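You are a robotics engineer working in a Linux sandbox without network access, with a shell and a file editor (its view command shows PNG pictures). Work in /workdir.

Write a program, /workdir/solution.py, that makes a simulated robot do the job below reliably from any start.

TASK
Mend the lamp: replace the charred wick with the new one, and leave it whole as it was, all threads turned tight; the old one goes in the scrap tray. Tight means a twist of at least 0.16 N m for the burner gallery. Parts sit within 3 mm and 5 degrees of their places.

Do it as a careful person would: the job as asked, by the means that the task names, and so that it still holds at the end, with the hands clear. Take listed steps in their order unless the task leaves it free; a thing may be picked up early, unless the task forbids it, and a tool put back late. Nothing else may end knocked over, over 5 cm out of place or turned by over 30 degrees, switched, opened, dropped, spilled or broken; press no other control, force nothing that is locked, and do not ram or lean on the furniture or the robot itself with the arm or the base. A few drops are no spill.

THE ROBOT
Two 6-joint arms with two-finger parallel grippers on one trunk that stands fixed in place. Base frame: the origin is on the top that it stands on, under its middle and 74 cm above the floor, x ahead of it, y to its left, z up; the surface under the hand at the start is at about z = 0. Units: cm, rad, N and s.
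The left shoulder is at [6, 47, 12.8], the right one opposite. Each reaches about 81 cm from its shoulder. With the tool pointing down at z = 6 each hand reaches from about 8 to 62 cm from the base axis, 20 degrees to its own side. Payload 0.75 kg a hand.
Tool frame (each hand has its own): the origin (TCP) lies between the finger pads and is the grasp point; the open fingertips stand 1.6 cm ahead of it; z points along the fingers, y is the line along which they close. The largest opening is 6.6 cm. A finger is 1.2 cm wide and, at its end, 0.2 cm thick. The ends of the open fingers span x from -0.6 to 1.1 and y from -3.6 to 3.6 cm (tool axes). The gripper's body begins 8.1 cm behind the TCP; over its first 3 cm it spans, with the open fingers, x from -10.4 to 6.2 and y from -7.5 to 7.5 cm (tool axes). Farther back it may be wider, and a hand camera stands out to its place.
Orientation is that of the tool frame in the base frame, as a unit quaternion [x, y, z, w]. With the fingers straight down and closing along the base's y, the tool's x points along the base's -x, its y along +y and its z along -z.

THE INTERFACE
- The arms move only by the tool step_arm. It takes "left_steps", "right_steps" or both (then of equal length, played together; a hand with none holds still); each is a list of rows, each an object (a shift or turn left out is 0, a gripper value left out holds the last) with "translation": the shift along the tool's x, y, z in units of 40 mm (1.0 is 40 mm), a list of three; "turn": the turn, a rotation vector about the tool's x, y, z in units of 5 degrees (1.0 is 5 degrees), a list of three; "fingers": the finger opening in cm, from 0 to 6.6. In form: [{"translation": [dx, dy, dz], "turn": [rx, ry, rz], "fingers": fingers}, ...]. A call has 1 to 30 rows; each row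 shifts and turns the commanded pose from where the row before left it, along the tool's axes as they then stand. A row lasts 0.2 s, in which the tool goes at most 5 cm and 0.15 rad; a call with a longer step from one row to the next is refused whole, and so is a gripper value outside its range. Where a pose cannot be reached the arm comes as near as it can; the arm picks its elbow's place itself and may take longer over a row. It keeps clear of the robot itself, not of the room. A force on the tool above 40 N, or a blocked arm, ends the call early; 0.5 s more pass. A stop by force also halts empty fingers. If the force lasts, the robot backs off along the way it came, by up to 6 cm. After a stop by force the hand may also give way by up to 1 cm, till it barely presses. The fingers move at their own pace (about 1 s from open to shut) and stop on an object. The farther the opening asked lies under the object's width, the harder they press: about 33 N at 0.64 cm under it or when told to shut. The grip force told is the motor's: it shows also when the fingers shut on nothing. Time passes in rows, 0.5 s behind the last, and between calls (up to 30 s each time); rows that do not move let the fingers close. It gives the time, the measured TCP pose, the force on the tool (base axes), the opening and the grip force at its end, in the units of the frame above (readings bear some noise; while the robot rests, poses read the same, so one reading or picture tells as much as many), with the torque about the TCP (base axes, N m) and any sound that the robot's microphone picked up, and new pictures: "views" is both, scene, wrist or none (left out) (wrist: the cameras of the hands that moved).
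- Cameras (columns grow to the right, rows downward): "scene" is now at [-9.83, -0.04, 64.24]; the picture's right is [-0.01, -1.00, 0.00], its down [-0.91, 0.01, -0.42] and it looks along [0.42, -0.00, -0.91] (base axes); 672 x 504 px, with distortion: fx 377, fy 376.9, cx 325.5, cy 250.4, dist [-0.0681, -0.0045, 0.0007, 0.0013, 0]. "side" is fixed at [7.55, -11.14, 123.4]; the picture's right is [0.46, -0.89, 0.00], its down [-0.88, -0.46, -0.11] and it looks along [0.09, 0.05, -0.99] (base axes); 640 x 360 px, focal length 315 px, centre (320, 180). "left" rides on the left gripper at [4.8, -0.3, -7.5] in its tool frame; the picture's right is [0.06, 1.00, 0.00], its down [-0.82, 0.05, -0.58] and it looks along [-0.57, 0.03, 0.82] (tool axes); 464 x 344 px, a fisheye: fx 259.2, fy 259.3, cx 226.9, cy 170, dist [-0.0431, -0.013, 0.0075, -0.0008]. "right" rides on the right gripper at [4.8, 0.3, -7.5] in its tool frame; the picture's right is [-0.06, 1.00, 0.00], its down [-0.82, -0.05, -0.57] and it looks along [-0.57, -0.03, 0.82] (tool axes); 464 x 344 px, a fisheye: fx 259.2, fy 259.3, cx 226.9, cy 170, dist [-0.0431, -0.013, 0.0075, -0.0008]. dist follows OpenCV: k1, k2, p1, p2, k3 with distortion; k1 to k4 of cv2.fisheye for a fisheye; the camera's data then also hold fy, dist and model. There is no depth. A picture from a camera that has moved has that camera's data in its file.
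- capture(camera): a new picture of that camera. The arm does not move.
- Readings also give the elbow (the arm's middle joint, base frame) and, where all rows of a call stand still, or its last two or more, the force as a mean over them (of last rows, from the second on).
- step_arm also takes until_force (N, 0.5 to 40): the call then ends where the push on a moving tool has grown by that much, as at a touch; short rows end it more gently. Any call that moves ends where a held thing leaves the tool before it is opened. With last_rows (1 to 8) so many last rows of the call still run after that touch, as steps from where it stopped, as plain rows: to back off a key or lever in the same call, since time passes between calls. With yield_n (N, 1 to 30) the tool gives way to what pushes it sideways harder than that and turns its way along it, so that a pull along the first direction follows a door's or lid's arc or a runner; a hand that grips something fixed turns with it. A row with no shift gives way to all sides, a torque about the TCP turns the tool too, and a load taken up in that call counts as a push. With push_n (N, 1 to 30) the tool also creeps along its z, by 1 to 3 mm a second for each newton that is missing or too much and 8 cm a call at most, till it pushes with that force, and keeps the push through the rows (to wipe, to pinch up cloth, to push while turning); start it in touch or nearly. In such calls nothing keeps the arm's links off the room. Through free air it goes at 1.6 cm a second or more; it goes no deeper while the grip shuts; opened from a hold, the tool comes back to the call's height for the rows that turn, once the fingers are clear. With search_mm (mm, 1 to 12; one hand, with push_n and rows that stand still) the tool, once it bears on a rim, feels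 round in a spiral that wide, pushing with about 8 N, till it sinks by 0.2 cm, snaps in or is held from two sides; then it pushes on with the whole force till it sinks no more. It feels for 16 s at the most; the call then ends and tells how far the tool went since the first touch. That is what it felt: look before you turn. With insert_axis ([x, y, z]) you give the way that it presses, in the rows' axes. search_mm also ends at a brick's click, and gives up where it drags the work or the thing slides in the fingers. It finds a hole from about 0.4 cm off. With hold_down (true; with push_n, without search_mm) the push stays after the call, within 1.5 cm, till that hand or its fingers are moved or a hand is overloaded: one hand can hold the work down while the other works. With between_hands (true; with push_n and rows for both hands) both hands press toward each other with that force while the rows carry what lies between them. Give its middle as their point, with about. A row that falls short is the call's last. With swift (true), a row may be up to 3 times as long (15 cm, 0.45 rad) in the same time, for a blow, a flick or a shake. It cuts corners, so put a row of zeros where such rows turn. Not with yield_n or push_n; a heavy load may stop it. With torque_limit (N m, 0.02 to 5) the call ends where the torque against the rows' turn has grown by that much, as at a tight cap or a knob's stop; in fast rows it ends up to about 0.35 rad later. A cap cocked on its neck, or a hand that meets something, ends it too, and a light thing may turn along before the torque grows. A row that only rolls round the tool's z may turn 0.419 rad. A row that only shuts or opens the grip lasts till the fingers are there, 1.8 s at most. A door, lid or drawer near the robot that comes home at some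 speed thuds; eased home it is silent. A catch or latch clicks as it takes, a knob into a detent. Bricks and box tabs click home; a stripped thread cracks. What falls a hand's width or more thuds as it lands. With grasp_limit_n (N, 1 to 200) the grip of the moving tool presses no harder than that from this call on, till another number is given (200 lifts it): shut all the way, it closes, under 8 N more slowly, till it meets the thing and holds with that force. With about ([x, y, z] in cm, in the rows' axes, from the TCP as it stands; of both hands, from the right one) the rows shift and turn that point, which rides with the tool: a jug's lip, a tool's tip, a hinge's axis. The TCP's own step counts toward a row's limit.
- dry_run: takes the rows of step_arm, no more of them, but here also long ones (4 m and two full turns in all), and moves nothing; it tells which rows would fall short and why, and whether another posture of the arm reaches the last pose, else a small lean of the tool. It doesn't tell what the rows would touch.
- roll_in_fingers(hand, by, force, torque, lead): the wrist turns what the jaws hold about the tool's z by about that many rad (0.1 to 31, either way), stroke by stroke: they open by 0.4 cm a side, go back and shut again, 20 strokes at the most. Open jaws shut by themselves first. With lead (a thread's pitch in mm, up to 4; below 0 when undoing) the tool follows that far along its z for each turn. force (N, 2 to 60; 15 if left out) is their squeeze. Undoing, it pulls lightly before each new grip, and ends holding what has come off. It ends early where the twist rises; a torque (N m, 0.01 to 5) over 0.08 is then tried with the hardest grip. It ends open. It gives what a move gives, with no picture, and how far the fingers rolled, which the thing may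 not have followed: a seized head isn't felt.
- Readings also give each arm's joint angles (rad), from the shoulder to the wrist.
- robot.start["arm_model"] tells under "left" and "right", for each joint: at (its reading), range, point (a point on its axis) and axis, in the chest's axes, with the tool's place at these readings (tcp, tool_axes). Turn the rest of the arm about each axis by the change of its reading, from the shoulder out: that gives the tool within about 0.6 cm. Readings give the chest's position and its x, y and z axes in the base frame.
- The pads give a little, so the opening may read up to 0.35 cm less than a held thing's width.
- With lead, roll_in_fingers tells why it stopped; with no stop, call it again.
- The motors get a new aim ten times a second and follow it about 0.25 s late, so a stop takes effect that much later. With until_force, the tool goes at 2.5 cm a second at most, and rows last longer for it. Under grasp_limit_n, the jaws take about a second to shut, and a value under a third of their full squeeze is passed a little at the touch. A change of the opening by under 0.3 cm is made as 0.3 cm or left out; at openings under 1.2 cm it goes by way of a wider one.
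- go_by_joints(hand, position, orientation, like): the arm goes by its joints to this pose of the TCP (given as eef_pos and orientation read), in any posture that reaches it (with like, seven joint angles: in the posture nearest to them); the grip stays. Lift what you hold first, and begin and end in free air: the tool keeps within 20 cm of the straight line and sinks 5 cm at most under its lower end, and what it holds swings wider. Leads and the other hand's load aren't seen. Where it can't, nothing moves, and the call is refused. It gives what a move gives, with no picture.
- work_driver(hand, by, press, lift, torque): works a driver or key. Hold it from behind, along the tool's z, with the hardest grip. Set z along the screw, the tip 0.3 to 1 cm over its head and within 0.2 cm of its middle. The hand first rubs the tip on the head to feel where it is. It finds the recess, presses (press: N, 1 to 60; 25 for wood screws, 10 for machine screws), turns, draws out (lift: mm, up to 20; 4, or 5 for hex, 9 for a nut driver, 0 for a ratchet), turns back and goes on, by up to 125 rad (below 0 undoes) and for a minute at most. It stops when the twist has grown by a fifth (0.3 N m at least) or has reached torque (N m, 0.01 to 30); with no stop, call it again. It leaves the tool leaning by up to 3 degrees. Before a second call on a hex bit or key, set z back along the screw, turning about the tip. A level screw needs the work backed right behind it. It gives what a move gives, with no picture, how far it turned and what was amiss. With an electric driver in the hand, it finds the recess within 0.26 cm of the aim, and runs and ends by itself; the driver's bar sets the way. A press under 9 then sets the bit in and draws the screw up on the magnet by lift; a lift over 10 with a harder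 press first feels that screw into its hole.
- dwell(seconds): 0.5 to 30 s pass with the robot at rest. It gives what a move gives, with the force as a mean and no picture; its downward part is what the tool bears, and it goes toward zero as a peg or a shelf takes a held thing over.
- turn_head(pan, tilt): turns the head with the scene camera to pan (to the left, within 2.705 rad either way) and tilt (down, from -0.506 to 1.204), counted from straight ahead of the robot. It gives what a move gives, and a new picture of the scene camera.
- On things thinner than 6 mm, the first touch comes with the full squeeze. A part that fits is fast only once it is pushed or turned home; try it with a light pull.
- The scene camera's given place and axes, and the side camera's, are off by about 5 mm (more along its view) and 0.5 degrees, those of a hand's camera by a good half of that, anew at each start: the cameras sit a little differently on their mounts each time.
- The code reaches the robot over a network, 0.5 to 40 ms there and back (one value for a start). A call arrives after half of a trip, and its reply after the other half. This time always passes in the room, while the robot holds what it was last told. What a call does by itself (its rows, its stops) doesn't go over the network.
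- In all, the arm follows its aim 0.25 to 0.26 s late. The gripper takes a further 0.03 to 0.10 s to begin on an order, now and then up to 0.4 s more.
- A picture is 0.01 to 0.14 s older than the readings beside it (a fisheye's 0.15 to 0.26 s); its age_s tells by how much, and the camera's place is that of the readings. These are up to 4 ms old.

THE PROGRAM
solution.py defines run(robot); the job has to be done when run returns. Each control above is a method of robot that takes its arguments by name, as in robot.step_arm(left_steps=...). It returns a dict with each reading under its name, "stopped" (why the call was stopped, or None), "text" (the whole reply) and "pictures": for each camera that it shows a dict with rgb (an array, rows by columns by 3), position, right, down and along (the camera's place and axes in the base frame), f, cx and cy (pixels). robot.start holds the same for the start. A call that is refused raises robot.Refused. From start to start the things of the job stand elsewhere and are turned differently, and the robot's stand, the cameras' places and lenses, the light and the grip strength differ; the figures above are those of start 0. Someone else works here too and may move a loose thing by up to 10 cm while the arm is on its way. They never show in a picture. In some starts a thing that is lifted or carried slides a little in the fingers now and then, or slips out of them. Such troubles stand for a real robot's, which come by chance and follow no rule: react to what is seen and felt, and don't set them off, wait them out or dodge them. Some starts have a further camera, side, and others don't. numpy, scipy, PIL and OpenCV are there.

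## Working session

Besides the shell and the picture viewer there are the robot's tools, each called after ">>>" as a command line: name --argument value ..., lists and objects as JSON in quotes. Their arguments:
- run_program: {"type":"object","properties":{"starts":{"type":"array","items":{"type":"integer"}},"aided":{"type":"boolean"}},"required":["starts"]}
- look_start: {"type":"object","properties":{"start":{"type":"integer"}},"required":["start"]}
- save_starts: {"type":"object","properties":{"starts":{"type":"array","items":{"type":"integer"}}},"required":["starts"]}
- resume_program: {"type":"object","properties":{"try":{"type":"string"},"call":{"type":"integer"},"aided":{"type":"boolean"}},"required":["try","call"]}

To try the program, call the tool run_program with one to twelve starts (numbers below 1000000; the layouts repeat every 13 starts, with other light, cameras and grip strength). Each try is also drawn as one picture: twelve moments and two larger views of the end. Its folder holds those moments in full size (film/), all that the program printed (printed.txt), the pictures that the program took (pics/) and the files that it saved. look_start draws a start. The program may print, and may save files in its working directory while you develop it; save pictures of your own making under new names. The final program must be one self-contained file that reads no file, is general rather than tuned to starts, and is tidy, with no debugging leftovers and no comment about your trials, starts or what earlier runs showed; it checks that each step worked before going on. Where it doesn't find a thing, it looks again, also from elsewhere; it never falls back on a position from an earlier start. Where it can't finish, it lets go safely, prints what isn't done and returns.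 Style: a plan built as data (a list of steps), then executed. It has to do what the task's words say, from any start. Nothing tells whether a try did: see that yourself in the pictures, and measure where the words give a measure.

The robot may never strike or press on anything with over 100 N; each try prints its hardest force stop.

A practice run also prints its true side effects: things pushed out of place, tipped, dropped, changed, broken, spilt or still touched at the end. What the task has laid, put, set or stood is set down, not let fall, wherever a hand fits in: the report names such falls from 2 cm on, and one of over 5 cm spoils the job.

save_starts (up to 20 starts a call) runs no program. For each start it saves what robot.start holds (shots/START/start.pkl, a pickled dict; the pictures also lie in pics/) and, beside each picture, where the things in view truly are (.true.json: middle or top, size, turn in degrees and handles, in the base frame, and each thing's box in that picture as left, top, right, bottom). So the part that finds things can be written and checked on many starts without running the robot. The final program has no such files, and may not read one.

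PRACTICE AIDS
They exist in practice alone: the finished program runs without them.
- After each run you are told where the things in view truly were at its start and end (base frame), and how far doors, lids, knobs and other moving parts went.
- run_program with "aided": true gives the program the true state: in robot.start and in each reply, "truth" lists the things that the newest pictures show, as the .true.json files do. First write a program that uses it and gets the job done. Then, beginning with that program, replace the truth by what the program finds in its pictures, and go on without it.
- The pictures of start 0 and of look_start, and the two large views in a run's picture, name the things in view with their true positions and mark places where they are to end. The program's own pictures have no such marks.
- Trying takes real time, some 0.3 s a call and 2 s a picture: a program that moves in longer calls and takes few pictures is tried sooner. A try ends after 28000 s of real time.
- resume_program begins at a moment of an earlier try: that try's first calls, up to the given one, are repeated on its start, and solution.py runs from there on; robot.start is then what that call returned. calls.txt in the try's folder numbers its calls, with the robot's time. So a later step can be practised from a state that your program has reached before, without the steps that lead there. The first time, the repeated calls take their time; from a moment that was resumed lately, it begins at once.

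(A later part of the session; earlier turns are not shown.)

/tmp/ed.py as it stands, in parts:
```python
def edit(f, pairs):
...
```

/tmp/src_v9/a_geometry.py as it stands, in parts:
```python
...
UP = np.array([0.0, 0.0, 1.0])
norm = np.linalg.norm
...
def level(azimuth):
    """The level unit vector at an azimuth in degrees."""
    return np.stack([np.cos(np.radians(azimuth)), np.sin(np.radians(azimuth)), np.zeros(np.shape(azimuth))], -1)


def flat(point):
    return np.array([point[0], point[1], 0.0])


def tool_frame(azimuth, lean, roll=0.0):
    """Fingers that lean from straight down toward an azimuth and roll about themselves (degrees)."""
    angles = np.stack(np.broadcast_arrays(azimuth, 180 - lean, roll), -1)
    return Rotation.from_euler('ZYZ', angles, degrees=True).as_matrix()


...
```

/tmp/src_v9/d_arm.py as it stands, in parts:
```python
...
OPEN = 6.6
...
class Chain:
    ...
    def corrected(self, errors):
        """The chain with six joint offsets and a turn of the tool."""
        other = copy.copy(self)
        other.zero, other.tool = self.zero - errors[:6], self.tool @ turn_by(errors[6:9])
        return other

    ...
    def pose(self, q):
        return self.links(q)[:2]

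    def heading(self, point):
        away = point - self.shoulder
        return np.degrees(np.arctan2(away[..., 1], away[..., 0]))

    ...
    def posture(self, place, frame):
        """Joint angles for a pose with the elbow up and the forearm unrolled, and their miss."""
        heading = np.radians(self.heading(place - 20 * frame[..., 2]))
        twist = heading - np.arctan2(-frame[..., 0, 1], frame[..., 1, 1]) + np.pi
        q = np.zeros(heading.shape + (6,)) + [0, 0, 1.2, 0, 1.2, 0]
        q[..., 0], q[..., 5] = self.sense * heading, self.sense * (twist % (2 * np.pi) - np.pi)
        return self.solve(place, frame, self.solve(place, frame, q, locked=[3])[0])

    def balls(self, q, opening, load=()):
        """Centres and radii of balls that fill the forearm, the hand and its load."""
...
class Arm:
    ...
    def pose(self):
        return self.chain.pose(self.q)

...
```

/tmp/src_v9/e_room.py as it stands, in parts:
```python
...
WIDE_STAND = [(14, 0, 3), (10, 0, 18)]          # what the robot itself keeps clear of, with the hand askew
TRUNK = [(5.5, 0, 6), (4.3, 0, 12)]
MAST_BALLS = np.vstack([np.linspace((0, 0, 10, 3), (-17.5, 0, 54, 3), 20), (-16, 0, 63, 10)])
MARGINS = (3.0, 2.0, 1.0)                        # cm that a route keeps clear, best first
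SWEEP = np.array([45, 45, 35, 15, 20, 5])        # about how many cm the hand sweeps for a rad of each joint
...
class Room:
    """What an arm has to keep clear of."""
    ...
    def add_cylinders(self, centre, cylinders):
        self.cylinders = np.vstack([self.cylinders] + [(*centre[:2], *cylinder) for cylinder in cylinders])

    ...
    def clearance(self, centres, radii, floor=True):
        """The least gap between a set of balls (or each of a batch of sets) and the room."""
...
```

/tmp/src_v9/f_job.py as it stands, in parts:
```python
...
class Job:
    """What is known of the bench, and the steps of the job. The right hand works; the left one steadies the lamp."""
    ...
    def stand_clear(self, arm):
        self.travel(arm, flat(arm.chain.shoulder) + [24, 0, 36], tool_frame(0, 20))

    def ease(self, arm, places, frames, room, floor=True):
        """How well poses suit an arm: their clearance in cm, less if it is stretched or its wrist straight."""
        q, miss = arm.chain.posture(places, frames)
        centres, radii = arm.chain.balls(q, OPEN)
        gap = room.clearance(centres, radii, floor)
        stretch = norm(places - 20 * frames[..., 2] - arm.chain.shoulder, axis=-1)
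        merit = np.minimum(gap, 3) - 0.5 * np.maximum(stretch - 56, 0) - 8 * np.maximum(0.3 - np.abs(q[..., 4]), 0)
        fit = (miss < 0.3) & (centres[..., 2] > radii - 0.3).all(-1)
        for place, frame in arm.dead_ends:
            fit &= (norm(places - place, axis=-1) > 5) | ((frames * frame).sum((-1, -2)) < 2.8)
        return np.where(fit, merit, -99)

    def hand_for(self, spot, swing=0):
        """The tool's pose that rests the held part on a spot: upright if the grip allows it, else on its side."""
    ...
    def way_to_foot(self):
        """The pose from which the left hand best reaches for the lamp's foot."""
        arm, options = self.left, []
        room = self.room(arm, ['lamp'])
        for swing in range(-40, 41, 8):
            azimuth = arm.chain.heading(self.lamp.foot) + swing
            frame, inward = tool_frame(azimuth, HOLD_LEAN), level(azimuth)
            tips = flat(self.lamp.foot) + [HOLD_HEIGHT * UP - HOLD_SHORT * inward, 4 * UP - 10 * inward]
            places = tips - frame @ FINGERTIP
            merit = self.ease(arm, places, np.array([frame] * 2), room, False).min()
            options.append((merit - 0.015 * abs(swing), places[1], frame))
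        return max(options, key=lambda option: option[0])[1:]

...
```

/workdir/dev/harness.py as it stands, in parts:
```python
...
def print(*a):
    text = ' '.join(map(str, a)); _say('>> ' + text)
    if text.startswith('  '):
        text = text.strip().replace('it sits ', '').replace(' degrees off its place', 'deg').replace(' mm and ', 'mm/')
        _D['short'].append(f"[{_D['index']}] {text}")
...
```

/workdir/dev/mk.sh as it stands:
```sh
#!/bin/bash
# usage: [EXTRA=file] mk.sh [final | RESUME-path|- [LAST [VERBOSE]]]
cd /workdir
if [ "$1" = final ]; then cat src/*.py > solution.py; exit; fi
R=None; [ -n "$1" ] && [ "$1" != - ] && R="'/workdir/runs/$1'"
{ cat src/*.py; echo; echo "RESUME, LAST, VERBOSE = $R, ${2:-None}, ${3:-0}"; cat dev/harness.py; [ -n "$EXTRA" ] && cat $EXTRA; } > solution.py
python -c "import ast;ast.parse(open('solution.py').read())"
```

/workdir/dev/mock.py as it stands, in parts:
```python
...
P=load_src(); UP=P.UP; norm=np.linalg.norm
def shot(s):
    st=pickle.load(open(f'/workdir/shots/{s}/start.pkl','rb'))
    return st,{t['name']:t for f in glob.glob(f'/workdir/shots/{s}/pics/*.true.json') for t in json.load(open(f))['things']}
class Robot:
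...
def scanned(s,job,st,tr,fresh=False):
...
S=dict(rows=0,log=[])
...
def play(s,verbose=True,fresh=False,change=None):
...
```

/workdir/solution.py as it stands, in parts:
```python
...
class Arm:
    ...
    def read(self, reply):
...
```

```bash
cd /workdir/dev && python - <<'E'
from ed import edit
edit('e_room.py',[("TRUNK = [(5.5, 0, 6), (4.3, 0, 12)]\n","TRUNK = [(5.5, 0, 6), (4.3, 0, 12)]\nWIDE_TRUNK = [(7.2, 0, 7), (6.0, 0, 13)]         # with room for a lamp that stands nearer than it seemed\n")])
edit('f_job.py',[("""        room = self.room(arm, ['lamp'])
        for swing in range(-40, 41, 8):
""","""        room = self.room(arm, ['lamp'])
        room.add_cylinders((0, 0), WIDE_TRUNK)
        for swing in range(-40, 41, 4):
"""),
("""        fit = (miss < 0.3) & (centres[..., 2] > radii - 0.3).all(-1)
        for place, frame in arm.dead_ends:
            fit &= (norm(places - place, axis=-1) > 5) | ((frames * frame).sum((-1, -2)) < 2.8)
        return np.where(fit, merit, -99)
""","""        for place, frame in arm.dead_ends:
            away = norm(places - place, axis=-1) ** 2 / 36 + (3 - (frames * frame).sum((-1, -2))) / 0.25
            merit = merit - 4 * np.maximum(1 - np.sqrt(np.maximum(away, 0)), 0)
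        return np.where((miss < 0.3) & (centres[..., 2] > radii - 0.3).all(-1), merit, -99)
""")])
E
cat > t36.py <<'E'
from mock import *
np.set_printoptions(precision=1,suppress=True,linewidth=200)
for s in [int(a) for a in sys.argv[1:]]:
    st,tr=shot(s); job=P.Job(Robot(st)); ch=job.left.chain
    scanned(s,job,st,tr); S['job']=job; S['quiet']=1
    for a in (job.left,job.right): job.stand_clear(a)
    job.mounted=[P.OLD_WICK,P.GALLERY,P.SPREADER]
    room=job.room(job.left,['lamp']); out=[]
    pl0,f0=job.way_to_foot()
    ch0=(np.degrees(np.arctan2(-f0[0,1],f0[1,1]))-ch.heading(job.lamp.foot)+180)%360-180
    for swing in range(-24,25,4):
        az=ch.heading(job.lamp.foot)+swing; f=P.tool_frame(az,P.HOLD_LEAN); inw=P.level(az)
        pl=job.lamp.foot+[P.HOLD_HEIGHT*UP-P.HOLD_SHORT*inw,4*UP-10*inw]-f@P.FINGERTIP
        q=ch.posture(pl,np.array([f]*2))[0]
        out.append(f"{swing}:{job.ease(job.left,pl,np.array([f]*2),room,False).min():.1f}/{P.Room().clearance(*ch.balls(q,6.6),False).min():.0f}/{np.abs(q[:,4]).min():.2f}")
    print(s,job.lamp.foot[:2],'chosen',round(ch0),*out)
E
python t36.py 24 11 63 26 68 0 1 2 3 4 5 6 7 8 9 10 12
```

```text
24 [ 16.6 -13.1] chosen -20 -24:3.0/6/0.57 -20:3.0/6/0.51 -16:3.0/5/0.46 -12:3.0/4/0.42 -8:3.0/3/0.39 -4:2.3/2/0.37 0:1.7/2/0.36 4:0.9/1/0.37 8:-0.4/-0/0.39 12:-1.7/-2/0.42 16:-3.0/-3/0.46 20:-3.9/-4/0.51 24:-3.9/-4/0.57
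11 [ 16.5 -13. ] chosen -20 -24:3.0/6/0.57 -20:3.0/5/0.52 -16:3.0/4/0.47 -12:3.0/4/0.43 -8:2.9/3/0.39 -4:2.2/2/0.37 0:1.6/2/0.36 4:0.9/1/0.37 8:-0.4/-0/0.39 12:-1.7/-2/0.43 16:-3.0/-3/0.47 20:-3.9/-4/0.52 24:-3.9/-4/0.57
63 [ 17.3 -12.5] chosen -16 -24:3.0/7/0.57 -20:3.0/6/0.52 -16:3.0/5/0.47 -12:3.0/4/0.43 -8:3.0/4/0.40 -4:2.8/3/0.38 0:2.1/2/0.37 4:1.6/2/0.38 8:0.2/0/0.40 12:-1.1/-1/0.43 16:-2.3/-2/0.47 20:-3.5/-3/0.52 24:-3.9/-4/0.57
26 [17.5 -0.5] chosen -24 -24:3.0/9/0.72 -20:2.7/8/0.69 -16:2.4/8/0.66 -12:2.3/7/0.64 -8:2.3/6/0.62 -4:2.3/6/0.59 0:2.3/5/0.59 4:2.3/5/0.59 8:2.6/4/0.62 12:3.0/3/0.64 16:2.2/2/0.66 20:1.4/1/0.69 24:0.5/1/0.72
68 [19.6 -0.8] chosen 0 -24:3.0/10/0.71 -20:3.0/10/0.68 -16:3.0/9/0.65 -12:3.0/8/0.63 -8:3.0/8/0.61 -4:3.0/7/0.59 0:3.0/7/0.58 4:3.0/6/0.59 8:3.0/5/0.61 12:3.0/4/0.63 16:3.0/3/0.65 20:2.2/2/0.68 24:1.4/1/0.71
0 [17. -1.] chosen -24 -24:3.0/8/0.72 -20:2.8/8/0.68 -16:2.4/7/0.66 -12:2.3/6/0.63 -8:2.3/6/0.61 -4:2.3/5/0.59 0:2.3/5/0.58 4:2.3/4/0.59 8:2.5/3/0.61 12:2.6/3/0.63 16:1.7/2/0.66 20:0.8/1/0.68 24:0.1/0/0.72
1 [16.4 -6.6] chosen -16 -24:3.0/6/0.65 -20:3.0/6/0.60 -16:3.0/5/0.57 -12:3.0/5/0.54 -8:3.0/4/0.52 -4:2.9/3/0.50 0:2.0/2/0.50 4:1.1/1/0.50 8:0.3/0/0.52 12:-0.3/-0/0.54 16:-0.8/-1/0.57 20:-1.1/-1/0.60 24:-1.6/-2/0.65
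2 [18.  -8.4] chosen -40 -24:1.3/8/0.62 -20:1.2/7/0.57 -16:0.3/6/0.53 -12:-0.4/5/0.50 -8:-0.7/4/0.47 -4:-0.7/3/0.46 0:-0.7/3/0.45 4:-0.7/2/0.46 8:-0.7/1/0.47 12:-0.7/1/0.50 16:-0.7/0/0.53 20:-1.2/-1/0.57 24:-2.5/-3/0.62
3 [19.7 -1. ] chosen 0 -24:3.0/10/0.71 -20:3.0/10/0.67 -16:3.0/9/0.64 -12:3.0/8/0.62 -8:3.0/8/0.60 -4:3.0/7/0.58 0:3.0/7/0.57 4:3.0/6/0.58 8:3.0/5/0.60 12:3.0/4/0.62 16:3.0/3/0.64 20:2.2/2/0.67 24:1.4/1/0.71
4 [17.5  0.5] chosen -32 -24:2.0/9/0.73 -20:1.4/9/0.70 -16:1.1/8/0.68 -12:1.0/7/0.66 -8:1.1/7/0.63 -4:1.0/6/0.61 0:1.1/6/0.60 4:1.4/5/0.61 8:2.0/5/0.63 12:2.6/4/0.66 16:2.9/3/0.68 20:2.0/2/0.70 24:1.1/1/0.73
5 [16.1  3. ] chosen 0 -24:3.0/9/0.77 -20:3.0/9/0.75 -16:3.0/8/0.72 -12:3.0/8/0.70 -8:3.0/7/0.66 -4:3.0/7/0.64 0:3.0/6/0.63 4:3.0/5/0.64 8:3.0/5/0.66 12:3.0/4/0.70 16:3.0/4/0.72 20:3.0/3/0.75 24:2.6/3/0.77
6 [15.6 -3. ] chosen -16 -24:3.0/6/0.69 -20:3.0/6/0.66 -16:3.0/5/0.63 -12:3.0/5/0.60 -8:3.0/4/0.59 -4:3.0/4/0.57 0:3.0/3/0.56 4:2.4/2/0.57 8:1.6/2/0.59 12:0.8/1/0.60 16:-0.0/-0/0.63 20:-0.7/-1/0.66 24:-1.1/-1/0.69
7 [ 15.6 -10. ] chosen -20 -24:3.0/6/0.61 -20:3.0/5/0.56 -16:3.0/4/0.52 -12:3.0/3/0.48 -8:2.2/2/0.45 -4:1.4/1/0.44 0:0.6/1/0.43 4:-0.0/-0/0.44 8:-0.5/-1/0.45 12:-0.8/-1/0.48 16:-1.6/-2/0.52 20:-2.9/-3/0.56 24:-3.9/-4/0.61
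8 [17.   2.6] chosen 0 -24:3.0/10/0.76 -20:3.0/9/0.74 -16:3.0/9/0.71 -12:3.0/8/0.69 -8:3.0/8/0.65 -4:3.0/7/0.63 0:3.0/6/0.62 4:3.0/6/0.63 8:3.0/5/0.65 12:3.0/5/0.69 16:3.0/4/0.71 20:3.0/3/0.74 24:2.5/2/0.76
9 [18.8  0. ] chosen 0 -24:3.0/10/0.72 -20:3.0/9/0.69 -16:3.0/9/0.66 -12:3.0/8/0.64 -8:3.0/8/0.62 -4:3.0/7/0.60 0:3.0/6/0.59 4:3.0/6/0.60 8:3.0/5/0.62 12:3.0/4/0.64 16:3.0/3/0.66 20:2.2/2/0.69 24:1.4/1/0.72
10 [14.8 -5. ] chosen -24 -24:3.0/5/0.67 -20:3.0/5/0.63 -16:3.0/4/0.60 -12:3.0/3/0.57 -8:2.9/3/0.55 -4:2.4/2/0.54 0:1.7/2/0.54 4:0.9/1/0.54 8:0.1/0/0.55 12:-0.6/-1/0.57 16:-0.9/-1/0.60 20:-1.8/-2/0.63 24:-2.6/-3/0.67
12 [18.5  0.7] chosen 0 -24:3.0/10/0.73 -20:3.0/9/0.70 -16:3.0/9/0.68 -12:3.0/8/0.66 -8:3.0/8/0.63 -4:3.0/7/0.61 0:3.0/7/0.60 4:3.0/6/0.61 8:3.0/5/0.63 12:3.0/4/0.66 16:3.0/3/0.68 20:2.5/2/0.70 24:1.6/2/0.73
```

```bash
cd /workdir/dev && cat > t37.py <<'E'
from mock import *
np.set_printoptions(precision=3,suppress=True,linewidth=200)
st,tr=shot(24); job=P.Job(Robot(st)); ch=job.left.chain
q=np.array([1.435,0.536,1.915,-0.038,-0.377,-0.023])
p,f=ch.pose(q); print('motor tip',p+f@P.FINGERTIP, 'az',np.degrees(np.arctan2(f[1,2],f[0,2])),'lean',np.degrees(np.arccos(-f[2,2])),'y axis',f[:,1])
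lamp=np.array([16.4,-13.2,0]); az=ch.heading(lamp); print('nominal',lamp+P.HOLD_HEIGHT*UP-P.HOLD_SHORT*P.level(az),az)
c,r=ch.balls(q,6.6); g=[P.Room().clearance(c[i:i+1],r[i:i+1],False) for i in range(len(r))]; i=np.argmin(g); print(i,c[i],r[i],g[i])
E
python t37.py; ls ../runs | tail -8; ls ../runs/070*/ | head -30
```

```text
motor tip [ 13.594 -10.617   1.191] az -83.13966885866611 lean 61.21137736198849 y axis [0.994 0.096 0.044]
nominal [15.785 -9.653  1.   ] -80.17074807422064
10 [ 6.746 -2.692  6.986] 2.1 -0.0795339057808726
070_start130
070_start131
070_start132
070_start133
070_start134
070_start135
071_start128
072_start128
../runs/070_start124/:
calls.txt
film
film.png
pics
printed.txt
solution.py

../runs/070_start125/:
calls.txt
film
film.png
pics
printed.txt
solution.py

../runs/070_start126/:
calls.txt
film
film.png
pics
printed.txt
solution.py

../runs/070_start127/:
calls.txt
film
film.png
pics
printed.txt
```

```bash
cd /workdir && cp /tmp/src_v9/*.py src/ && cd dev && python - <<'E'
from ed import edit
edit('f_job.py',[("""        for swing in range(-40, 41, 8):
""","""        for swing in range(-40, 41, 4):
"""),
("""        \"\"\"How well poses suit an arm: their clearance in cm, less if it is stretched or its wrist straight.\"\"\"
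""","""        \"\"\"How well poses suit an arm: their clearance in cm, less if it is stretched or its wrist straight.

        The robot guards its trunk by what the motors read, so that gap has to be there as well.\"\"\"
"""),
("""        gap = room.clearance(centres, radii, floor)
""","""        gap = np.minimum(room.clearance(centres, radii, floor), Room().clearance(*arm.motor.balls(q, OPEN), False))
"""),
("""        fit = (miss < 0.3) & (centres[..., 2] > radii - 0.3).all(-1)
        for place, frame in arm.dead_ends:
            fit &= (norm(places - place, axis=-1) > 5) | ((frames * frame).sum((-1, -2)) < 2.8)
        return np.where(fit, merit, -99)
""","""        for place, frame in arm.dead_ends:
            away = np.hypot(norm(places - place, axis=-1) / 7, norm(frames - frame, axis=(-1, -2)) / 0.7)
            merit = merit - 6 * np.maximum(1 - away, 0)
        return np.where((miss < 0.3) & (centres[..., 2] > radii - 0.3).all(-1), merit, -99)
""")])
E
cat > t38.py <<'E'
from mock import *
# whole plan with the left arm's first joint read off by +-0.04 rad
_foot=P.Job.way_to_foot
def foot(s):
    p,f=_foot(s)
    if not S.get('quiet'):
        a=s.left; sw=(np.degrees(np.arctan2(-f[0,1],f[1,1]))-a.chain.heading(s.lamp.foot)+180)%360-180
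        inw=P.flat(f[:,2])/norm(f[:2,2]); pl=s.lamp.foot+P.HOLD_HEIGHT*UP-P.HOLD_SHORT*inw-f@P.FINGERTIP
        q=a.chain.posture(pl,f)[0]
        S['foot']=f"swing {sw:.0f} room {s.room(a,['lamp']).clearance(*a.chain.balls(q,6.6),False):.1f} motor-trunk {P.Room().clearance(*a.motor.balls(q,6.6),False):.1f}"
    return p,f
P.Job.way_to_foot=foot
import io,contextlib
s=int(sys.argv[1])
for e in (-0.04,0,0.04):
    def change(job,index):
        if index==0: job.left.errors=np.r_[e,np.zeros(8)]; job.left.chain=job.left.motor.corrected(job.left.errors)
    o=io.StringIO(); S['foot']=''
    with contextlib.redirect_stdout(o): ok=play(s,True,False,change)
    t=o.getvalue(); import re
    gaps=[float(x) for x in re.findall(r'[lr]\d+:(-?[\d.]+)',t)]
    print(s,e,ok,S['foot'],'least route gap',min(gaps),re.findall(r'spot\([^)]*\)',t),'' if ok else t.splitlines()[-1],flush=True)
E
nproc; (for s in 24 11 63 26 68 0 1 2 3 4 5 6 7 8 9 10 12; do echo $s; done) | OMP_NUM_THREADS=1 timeout 560 xargs -P $(nproc) -n1 python t38.py 2>&1 | sort -n
```

```text
2
0 -0.04 True swing -24 room 4.1 motor-trunk 6.5 least route gap 1.2 ['spot(40,-3,s0)', 'spot(22,-36,s0)', 'spot(25,-18,s0)', 'spot(-4,-30,s0)'] 
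0 0 True swing -24 room 4.1 motor-trunk 8.1 least route gap 1.2 ['spot(40,-3,s0)', 'spot(22,-36,s0)', 'spot(25,-18,s0)', 'spot(-4,-30,s0)'] 
0 0.04 True swing -24 room 4.1 motor-trunk 9.7 least route gap 1.2 ['spot(40,-3,s0)', 'spot(22,-36,s0)', 'spot(25,-18,s0)', 'spot(-4,-30,s0)'] 
1 -0.04 True swing -8 room 2.1 motor-trunk 2.2 least route gap 1.0 ['spot(41,3,s0)', 'spot(29,8,s0)', 'spot(30,-41,s0)', 'spot(32,-6,s0)'] 
1 0 True swing -4 room 2.9 motor-trunk 2.9 least route gap 1.0 ['spot(41,3,s0)', 'spot(29,8,s0)', 'spot(30,-41,s0)', 'spot(32,-6,s0)'] 
1 0.04 True swing -4 room 2.9 motor-trunk 4.4 least route gap 1.0 ['spot(41,3,s0)', 'spot(29,8,s0)', 'spot(30,-41,s0)', 'spot(32,-6,s0)'] 
2 -0.04 True swing -40 room 2.4 motor-trunk 8.1 least route gap 1.2 ['spot(41,-5,s0)', 'spot(34,-19,s0)', 'spot(35,-33,s0)', 'spot(30,-41,s0)'] 
2 0 True swing -40 room 2.4 motor-trunk 9.9 least route gap 1.2 ['spot(41,-5,s0)', 'spot(34,-19,s0)', 'spot(35,-33,s0)', 'spot(30,-41,s0)'] 
2 0.04 True swing -40 room 2.4 motor-trunk 11.8 least route gap 1.2 ['spot(41,-5,s0)', 'spot(34,-19,s0)', 'spot(35,-33,s0)', 'spot(30,-41,s0)'] 
3 -0.04 True swing 0 room 6.5 motor-trunk 5.2 least route gap 1.1 ['spot(42,-0,s0)', 'spot(23,-37,s0)', 'spot(-3,-29,s0)', 'spot(-4,-23,s0)'] 
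3 0 True swing 0 room 6.5 motor-trunk 6.5 least route gap 1.1 ['spot(42,-0,s0)', 'spot(23,-37,s0)', 'spot(-3,-29,s0)', 'spot(-4,-23,s0)'] 
3 0.04 True swing 0 room 6.5 motor-trunk 7.9 least route gap 1.1 ['spot(42,-0,s0)', 'spot(23,-37,s0)', 'spot(-3,-29,s0)', 'spot(-4,-23,s0)'] 
4 -0.04 True swing -32 room 3.5 motor-trunk 8.4 least route gap 1.3 ['spot(47,2,s0)', 'spot(25,-42,s0)', 'spot(-3,-29,s0)', 'spot(35,-6,s0)'] 
4 0 True swing 16 room 2.9 motor-trunk 2.9 least route gap 1.3 ['spot(47,2,s0)', 'spot(25,-42,s0)', 'spot(-3,-29,s0)', 'spot(35,-6,s0)'] 
4 0.04 True swing 16 room 2.9 motor-trunk 3.9 least route gap 1.3 ['spot(47,2,s0)', 'spot(25,-42,s0)', 'spot(-3,-29,s0)', 'spot(35,-6,s0)'] 
5 -0.04 True swing 0 room 6.0 motor-trunk 4.8 least route gap 1.3 ['spot(43,1,s0)', 'spot(22,-36,s0)', 'spot(28,-12,s0)', 'spot(32,-6,s0)'] 
5 0 True swing 0 room 6.0 motor-trunk 6.0 least route gap 1.3 ['spot(43,1,s0)', 'spot(22,-36,s0)', 'spot(28,-12,s0)', 'spot(32,-6,s0)'] 
5 0.04 True swing 0 room 6.0 motor-trunk 7.4 least route gap 1.3 ['spot(43,1,s0)', 'spot(22,-36,s0)', 'spot(28,-12,s0)', 'spot(32,-6,s0)'] 
6 -0.04 True swing -12 room 4.6 motor-trunk 3.0 least route gap 1.2 ['spot(39,4,s0)', 'spot(22,-35,s0)', 'spot(-4,-30,s0)', 'spot(34,-7,s0)'] 
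6 0 True swing 0 room 3.0 motor-trunk 3.0 least route gap 1.2 ['spot(39,4,s0)', 'spot(22,-35,s0)', 'spot(-4,-30,s0)', 'spot(34,-7,s0)'] 
6 0.04 True swing 0 room 3.0 motor-trunk 4.6 least route gap 1.2 ['spot(39,4,s0)', 'spot(22,-35,s0)', 'spot(-4,-30,s0)', 'spot(34,-7,s0)'] 
7 -0.04 True swing -20 room 2.4 motor-trunk 3.2 least route gap 1.1 ['spot(34,-2,s0)', 'spot(30,-41,s0)', 'spot(29,-24,s0)', 'spot(28,-30,s0)'] 
7 0 True swing -12 room 3.1 motor-trunk 3.1 least route gap 1.1 ['spot(34,-2,s0)', 'spot(30,-41,s0)', 'spot(29,-24,s0)', 'spot(28,-30,s0)'] 
7 0.04 True swing -12 room 3.1 motor-trunk 4.9 least route gap 1.1 ['spot(34,-2,s0)', 'spot(30,-41,s0)', 'spot(29,-24,s0)', 'spot(28,-30,s0)'] 
8 -0.04 True swing 0 room 6.4 motor-trunk 5.1 least route gap 1.3 ['spot(45,3,s0)', 'spot(23,-37,s0)', 'spot(-5,-30,s0)', 'spot(36,-5,s0)'] 
8 0 True swing 0 room 6.4 motor-trunk 6.4 least route gap 1.3 ['spot(45,3,s0)', 'spot(23,-37,s0)', 'spot(-5,-30,s0)', 'spot(36,-5,s0)'] 
8 0.04 True swing 0 room 6.4 motor-trunk 7.8 least route gap 1.3 ['spot(45,3,s0)', 'spot(23,-37,s0)', 'spot(-5,-30,s0)', 'spot(36,-5,s0)'] 
9 -0.04 True swing 0 room 6.0 motor-trunk 4.9 least route gap 1.3 ['spot(40,1,s0)', 'spot(24,-39,s0)', 'spot(-3,-24,s0)', 'spot(23,-18,s0)'] 
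9 0 True swing 0 room 6.0 motor-trunk 6.5 least route gap 1.3 ['spot(40,1,s0)', 'spot(24,-39,s0)', 'spot(-3,-24,s0)', 'spot(23,-18,s0)'] 
9 0.04 True swing 0 room 6.0 motor-trunk 7.9 least route gap 1.3 ['spot(40,1,s0)', 'spot(24,-39,s0)', 'spot(-3,-24,s0)', 'spot(23,-18,s0)'] 
10 -0.04 True swing -24 room 4.5 motor-trunk 3.4 least route gap 1.1 ['spot(36,0,s0)', 'spot(-7,-28,s0)', 'spot(23,-37,s0)', 'spot(24,-21,s0)'] 
10 0 True swing -8 room 2.9 motor-trunk 2.9 least route gap 1.1 ['spot(36,0,s0)', 'spot(-7,-28,s0)', 'spot(23,-37,s0)', 'spot(24,-21,s0)'] 
10 0.04 True swing -8 room 2.9 motor-trunk 4.8 least route gap 1.1 ['spot(36,0,s0)', 'spot(-7,-28,s0)', 'spot(23,-37,s0)', 'spot(24,-21,s0)'] 
11 -0.04 True swing -16 room 4.2 motor-trunk 2.7 least route gap 1.1 ['spot(40,-3,s0)', 'spot(32,8,s0)', 'spot(30,-41,s0)', 'spot(31,-22,s0)'] 
11 0 True swing -12 room 3.7 motor-trunk 3.7 least route gap 1.1 ['spot(40,-3,s0)', 'spot(31,6,s0)', 'spot(30,-41,s0)', 'spot(31,-22,s0)'] 
11 0.04 True swing -12 room 3.7 motor-trunk 5.5 least route gap 1.1 ['spot(40,-3,s0)', 'spot(31,6,s0)', 'spot(30,-41,s0)', 'spot(31,-22,s0)'] 
12 -0.04 True swing 0 room 6.5 motor-trunk 5.0 least route gap 1.3 ['spot(45,-1,s0)', 'spot(23,-36,s0)', 'spot(25,-14,s0)', 'spot(36,-9,s0)'] 
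12 0 True swing 0 room 6.5 motor-trunk 6.5 least route gap 1.3 ['spot(45,-1,s0)', 'spot(23,-36,s0)', 'spot(25,-14,s0)', 'spot(36,-9,s0)'] 
12 0.04 True swing 0 room 6.5 motor-trunk 8.1 least route gap 1.3 ['spot(45,-1,s0)', 'spot(23,-36,s0)', 'spot(25,-14,s0)', 'spot(36,-9,s0)'] 
24 -0.04 True swing -16 room 4.1 motor-trunk 2.8 least route gap 1.2 ['spot(40,-3,s0)', 'spot(32,8,s0)', 'spot(30,-41,s0)', 'spot(-4,-18,s0)'] 
24 0 True swing -8 room 3.1 motor-trunk 3.1 least route gap 1.2 ['spot(40,-3,s0)', 'spot(31,6,s0)', 'spot(30,-41,s0)', 'spot(-4,-18,s0)'] 
24 0.04 True swing -8 room 3.1 motor-trunk 4.9 least route gap 1.2 ['spot(40,-3,s0)', 'spot(31,6,s0)', 'spot(30,-41,s0)', 'spot(-4,-18,s0)'] 
26 -0.04 True swing -24 room 4.2 motor-trunk 7.1 least route gap 1.2 ['spot(40,-3,s0)', 'spot(27,-17,s0)', 'spot(-3,-29,s0)', 'spot(24,-35,s0)'] 
26 0 True swing 12 room 3.1 motor-trunk 3.1 least route gap 1.2 ['spot(40,-3,s0)', 'spot(27,-17,s0)', 'spot(-3,-29,s0)', 'spot(24,-35,s0)'] 
26 0.04 True swing 12 room 3.1 motor-trunk 4.3 least route gap 1.2 ['spot(40,-3,s0)', 'spot(27,-17,s0)', 'spot(-3,-29,s0)', 'spot(24,-35,s0)'] 
63 -0.04 True swing -12 room 4.3 motor-trunk 2.5 least route gap 1.1 ['spot(41,-1,s0)', 'spot(32,8,s0)', 'spot(30,-41,s0)', 'spot(32,-10,s0)'] 
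63 0 True swing -8 room 3.5 motor-trunk 3.5 least route gap 1.1 ['spot(41,-1,s0)', 'spot(31,6,s0)', 'spot(30,-41,s0)', 'spot(32,-10,s0)'] 
63 0.04 True swing -8 room 3.5 motor-trunk 5.4 least route gap 1.1 ['spot(41,-1,s0)', 'spot(31,6,s0)', 'spot(30,-41,s0)', 'spot(32,-10,s0)'] 
68 -0.04 True swing 0 room 6.6 motor-trunk 5.1 least route gap 1.1 ['spot(42,-0,s0)', 'spot(-2,-29,s0)', 'spot(25,-31,s0)', 'spot(35,-10,s0)'] 
68 0 True swing 0 room 6.6 motor-trunk 6.6 least route gap 1.1 ['spot(42,-0,s0)', 'spot(-2,-29,s0)', 'spot(25,-31,s0)', 'spot(35,-10,s0)'] 
68 0.04 True swing 0 room 6.6 motor-trunk 7.9 least route gap 1.1 ['spot(42,-0,s0)', 'spot(-2,-29,s0)', 'spot(25,-31,s0)', 'spot(35,-10,s0)'] 
```

```bash
cd /workdir/dev && sed -e 's/job.left.errors=np.r_\[e,np.zeros(8)\]; job.left.chain=job.left.motor.corrected(job.left.errors)/job.right.errors=np.r_[e,np.zeros(8)]; job.right.chain=job.right.motor.corrected(job.right.errors)/' -e 's/for e in (-0.04,0,0.04)/for e in (-0.06,0.06)/' t38.py > t39.py && (for s in 24 0 1 2 3 4 5 6 7 8 9 10 12; do echo $s; done) | OMP_NUM_THREADS=1 timeout 560 xargs -P 2 -n1 python t39.py 2>&1 | sort -n | cut -c1-170; cd /workdir && dev/mk.sh final && awk 'length>120' solution.py | wc -l && python -c "import ast;ast.parse(open('solution.py').read())" && diff /tmp/solution_v9.py solution.py
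```

```text
0 -0.06 True swing -24 room 4.1 motor-trunk 8.1 least route gap 1.2 ['spot(40,-3,s0)', 'spot(22,-36,s0)', 'spot(25,-18,s0)', 'spot(-4,-30,s0)'] 
0 0.06 True swing -24 room 4.1 motor-trunk 8.1 least route gap 1.2 ['spot(40,-3,s0)', 'spot(22,-36,s0)', 'spot(25,-18,s0)', 'spot(-4,-30,s0)'] 
1 -0.06 True swing -4 room 2.9 motor-trunk 2.9 least route gap 1.0 ['spot(41,3,s0)', 'spot(29,8,s0)', 'spot(30,-41,s0)', 'spot(32,-6,s0)'] 
1 0.06 True swing -4 room 2.9 motor-trunk 2.9 least route gap 1.0 ['spot(41,3,s0)', 'spot(29,8,s0)', 'spot(30,-41,s0)', 'spot(32,-6,s0)'] 
2 -0.06 True swing -40 room 2.4 motor-trunk 9.9 least route gap 1.2 ['spot(41,-5,s0)', 'spot(34,-19,s0)', 'spot(35,-33,s0)', 'spot(30,-41,s0)'] 
2 0.06 True swing -40 room 2.4 motor-trunk 9.9 least route gap 1.2 ['spot(41,-5,s0)', 'spot(34,-19,s0)', 'spot(35,-33,s0)', 'spot(30,-41,s0)'] 
3 -0.06 True swing 0 room 6.5 motor-trunk 6.5 least route gap 1.1 ['spot(42,-0,s0)', 'spot(23,-37,s0)', 'spot(-3,-29,s0)', 'spot(-4,-23,s0)'] 
3 0.06 True swing 0 room 6.5 motor-trunk 6.5 least route gap 1.1 ['spot(42,-0,s0)', 'spot(23,-37,s0)', 'spot(-3,-29,s0)', 'spot(-4,-23,s0)'] 
4 -0.06 True swing 16 room 2.9 motor-trunk 2.9 least route gap 1.3 ['spot(47,2,s0)', 'spot(25,-42,s0)', 'spot(-3,-29,s0)', 'spot(35,-6,s0)'] 
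4 0.06 True swing 16 room 2.9 motor-trunk 2.9 least route gap 1.3 ['spot(47,2,s0)', 'spot(25,-42,s0)', 'spot(-3,-29,s0)', 'spot(35,-6,s0)'] 
5 -0.06 True swing 0 room 6.0 motor-trunk 6.0 least route gap 1.3 ['spot(43,1,s0)', 'spot(22,-36,s0)', 'spot(28,-12,s0)', 'spot(32,-6,s0)'] 
5 0.06 True swing 0 room 6.0 motor-trunk 6.0 least route gap 1.3 ['spot(43,1,s0)', 'spot(22,-36,s0)', 'spot(28,-12,s0)', 'spot(32,-6,s0)'] 
6 -0.06 True swing 0 room 3.0 motor-trunk 3.0 least route gap 1.2 ['spot(39,4,s0)', 'spot(22,-35,s0)', 'spot(-4,-30,s0)', 'spot(34,-7,s0)'] 
6 0.06 True swing 0 room 3.0 motor-trunk 3.0 least route gap 1.2 ['spot(39,4,s0)', 'spot(22,-35,s0)', 'spot(-4,-30,s0)', 'spot(34,-7,s0)'] 
7 -0.06 True swing -12 room 3.1 motor-trunk 3.1 least route gap 1.1 ['spot(34,-2,s0)', 'spot(30,-41,s0)', 'spot(29,-24,s0)', 'spot(28,-30,s0)'] 
7 0.06 True swing -12 room 3.1 motor-trunk 3.1 least route gap 1.1 ['spot(34,-2,s0)', 'spot(30,-41,s0)', 'spot(29,-24,s0)', 'spot(28,-30,s0)'] 
8 -0.06 True swing 0 room 6.4 motor-trunk 6.4 least route gap 1.3 ['spot(45,3,s0)', 'spot(23,-37,s0)', 'spot(-5,-30,s0)', 'spot(36,-5,s0)'] 
8 0.06 True swing 0 room 6.4 motor-trunk 6.4 least route gap 1.3 ['spot(45,3,s0)', 'spot(23,-37,s0)', 'spot(-5,-30,s0)', 'spot(36,-5,s0)'] 
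9 -0.06 True swing 0 room 6.0 motor-trunk 6.5 least route gap 1.3 ['spot(40,1,s0)', 'spot(24,-39,s0)', 'spot(-3,-24,s0)', 'spot(23,-18,s0)'] 
9 0.06 True swing 0 room 6.0 motor-trunk 6.5 least route gap 1.3 ['spot(40,1,s0)', 'spot(24,-39,s0)', 'spot(-3,-24,s0)', 'spot(23,-18,s0)'] 
10 -0.06 True swing -8 room 2.9 motor-trunk 2.9 least route gap 1.1 ['spot(36,0,s0)', 'spot(-7,-28,s0)', 'spot(23,-37,s0)', 'spot(24,-21,s0)'] 
10 0.06 True swing -8 room 2.9 motor-trunk 2.9 least route gap 1.1 ['spot(36,0,s0)', 'spot(-7,-28,s0)', 'spot(23,-37,s0)', 'spot(24,-21,s0)'] 
12 -0.06 True swing 0 room 6.5 motor-trunk 6.5 least route gap 1.3 ['spot(45,-1,s0)', 'spot(23,-36,s0)', 'spot(25,-14,s0)', 'spot(36,-9,s0)'] 
12 0.06 True swing 0 room 6.5 motor-trunk 6.5 least route gap 1.3 ['spot(45,-1,s0)', 'spot(23,-36,s0)', 'spot(25,-14,s0)', 'spot(36,-9,s0)'] 
24 -0.06 True swing -8 room 3.1 motor-trunk 3.1 least route gap 1.2 ['spot(40,-3,s0)', 'spot(31,6,s0)', 'spot(30,-41,s0)', 'spot(-4,-18,s0)'] 
24 0.06 True swing -8 room 3.1 motor-trunk 3.1 least route gap 1.2 ['spot(40,-3,s0)', 'spot(31,6,s0)', 'spot(30,-41,s0)', 'spot(-4,-18,s0)'] 
0
1356c1356,1358
<         """How well poses suit an arm: their clearance in cm, less if it is stretched or its wrist straight."""
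---
>         """How well poses suit an arm: their clearance in cm, less if it is stretched or its wrist straight.
> 
>         The robot guards its trunk by what the motors read, so that gap has to be there as well."""
1359c1361
<         gap = room.clearance(centres, radii, floor)
---
>         gap = np.minimum(room.clearance(centres, radii, floor), Room().clearance(*arm.motor.balls(q, OPEN), False))
1362d1363
<         fit = (miss < 0.3) & (centres[..., 2] > radii - 0.3).all(-1)
1364,1365c1365,1367
<             fit &= (norm(places - place, axis=-1) > 5) | ((frames * frame).sum((-1, -2)) < 2.8)
<         return np.where(fit, merit, -99)
---
>             away = np.hypot(norm(places - place, axis=-1) / 7, norm(frames - frame, axis=(-1, -2)) / 0.7)
>             merit = merit - 6 * np.maximum(1 - away, 0)
>         return np.where((miss < 0.3) & (centres[..., 2] > radii - 0.3).all(-1), merit, -99)
1409c1411
<         for swing in range(-40, 41, 8):
---
>         for swing in range(-40, 41, 4):
```

```bash
cd /workdir && cp solution.py /tmp/solution_v10.py && rm -rf /tmp/src_v10 && cp -r src /tmp/src_v10 && md5sum solution.py
```

```text
1b7ac947faf55a2dc66e96b94fe8e32b  solution.py
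```

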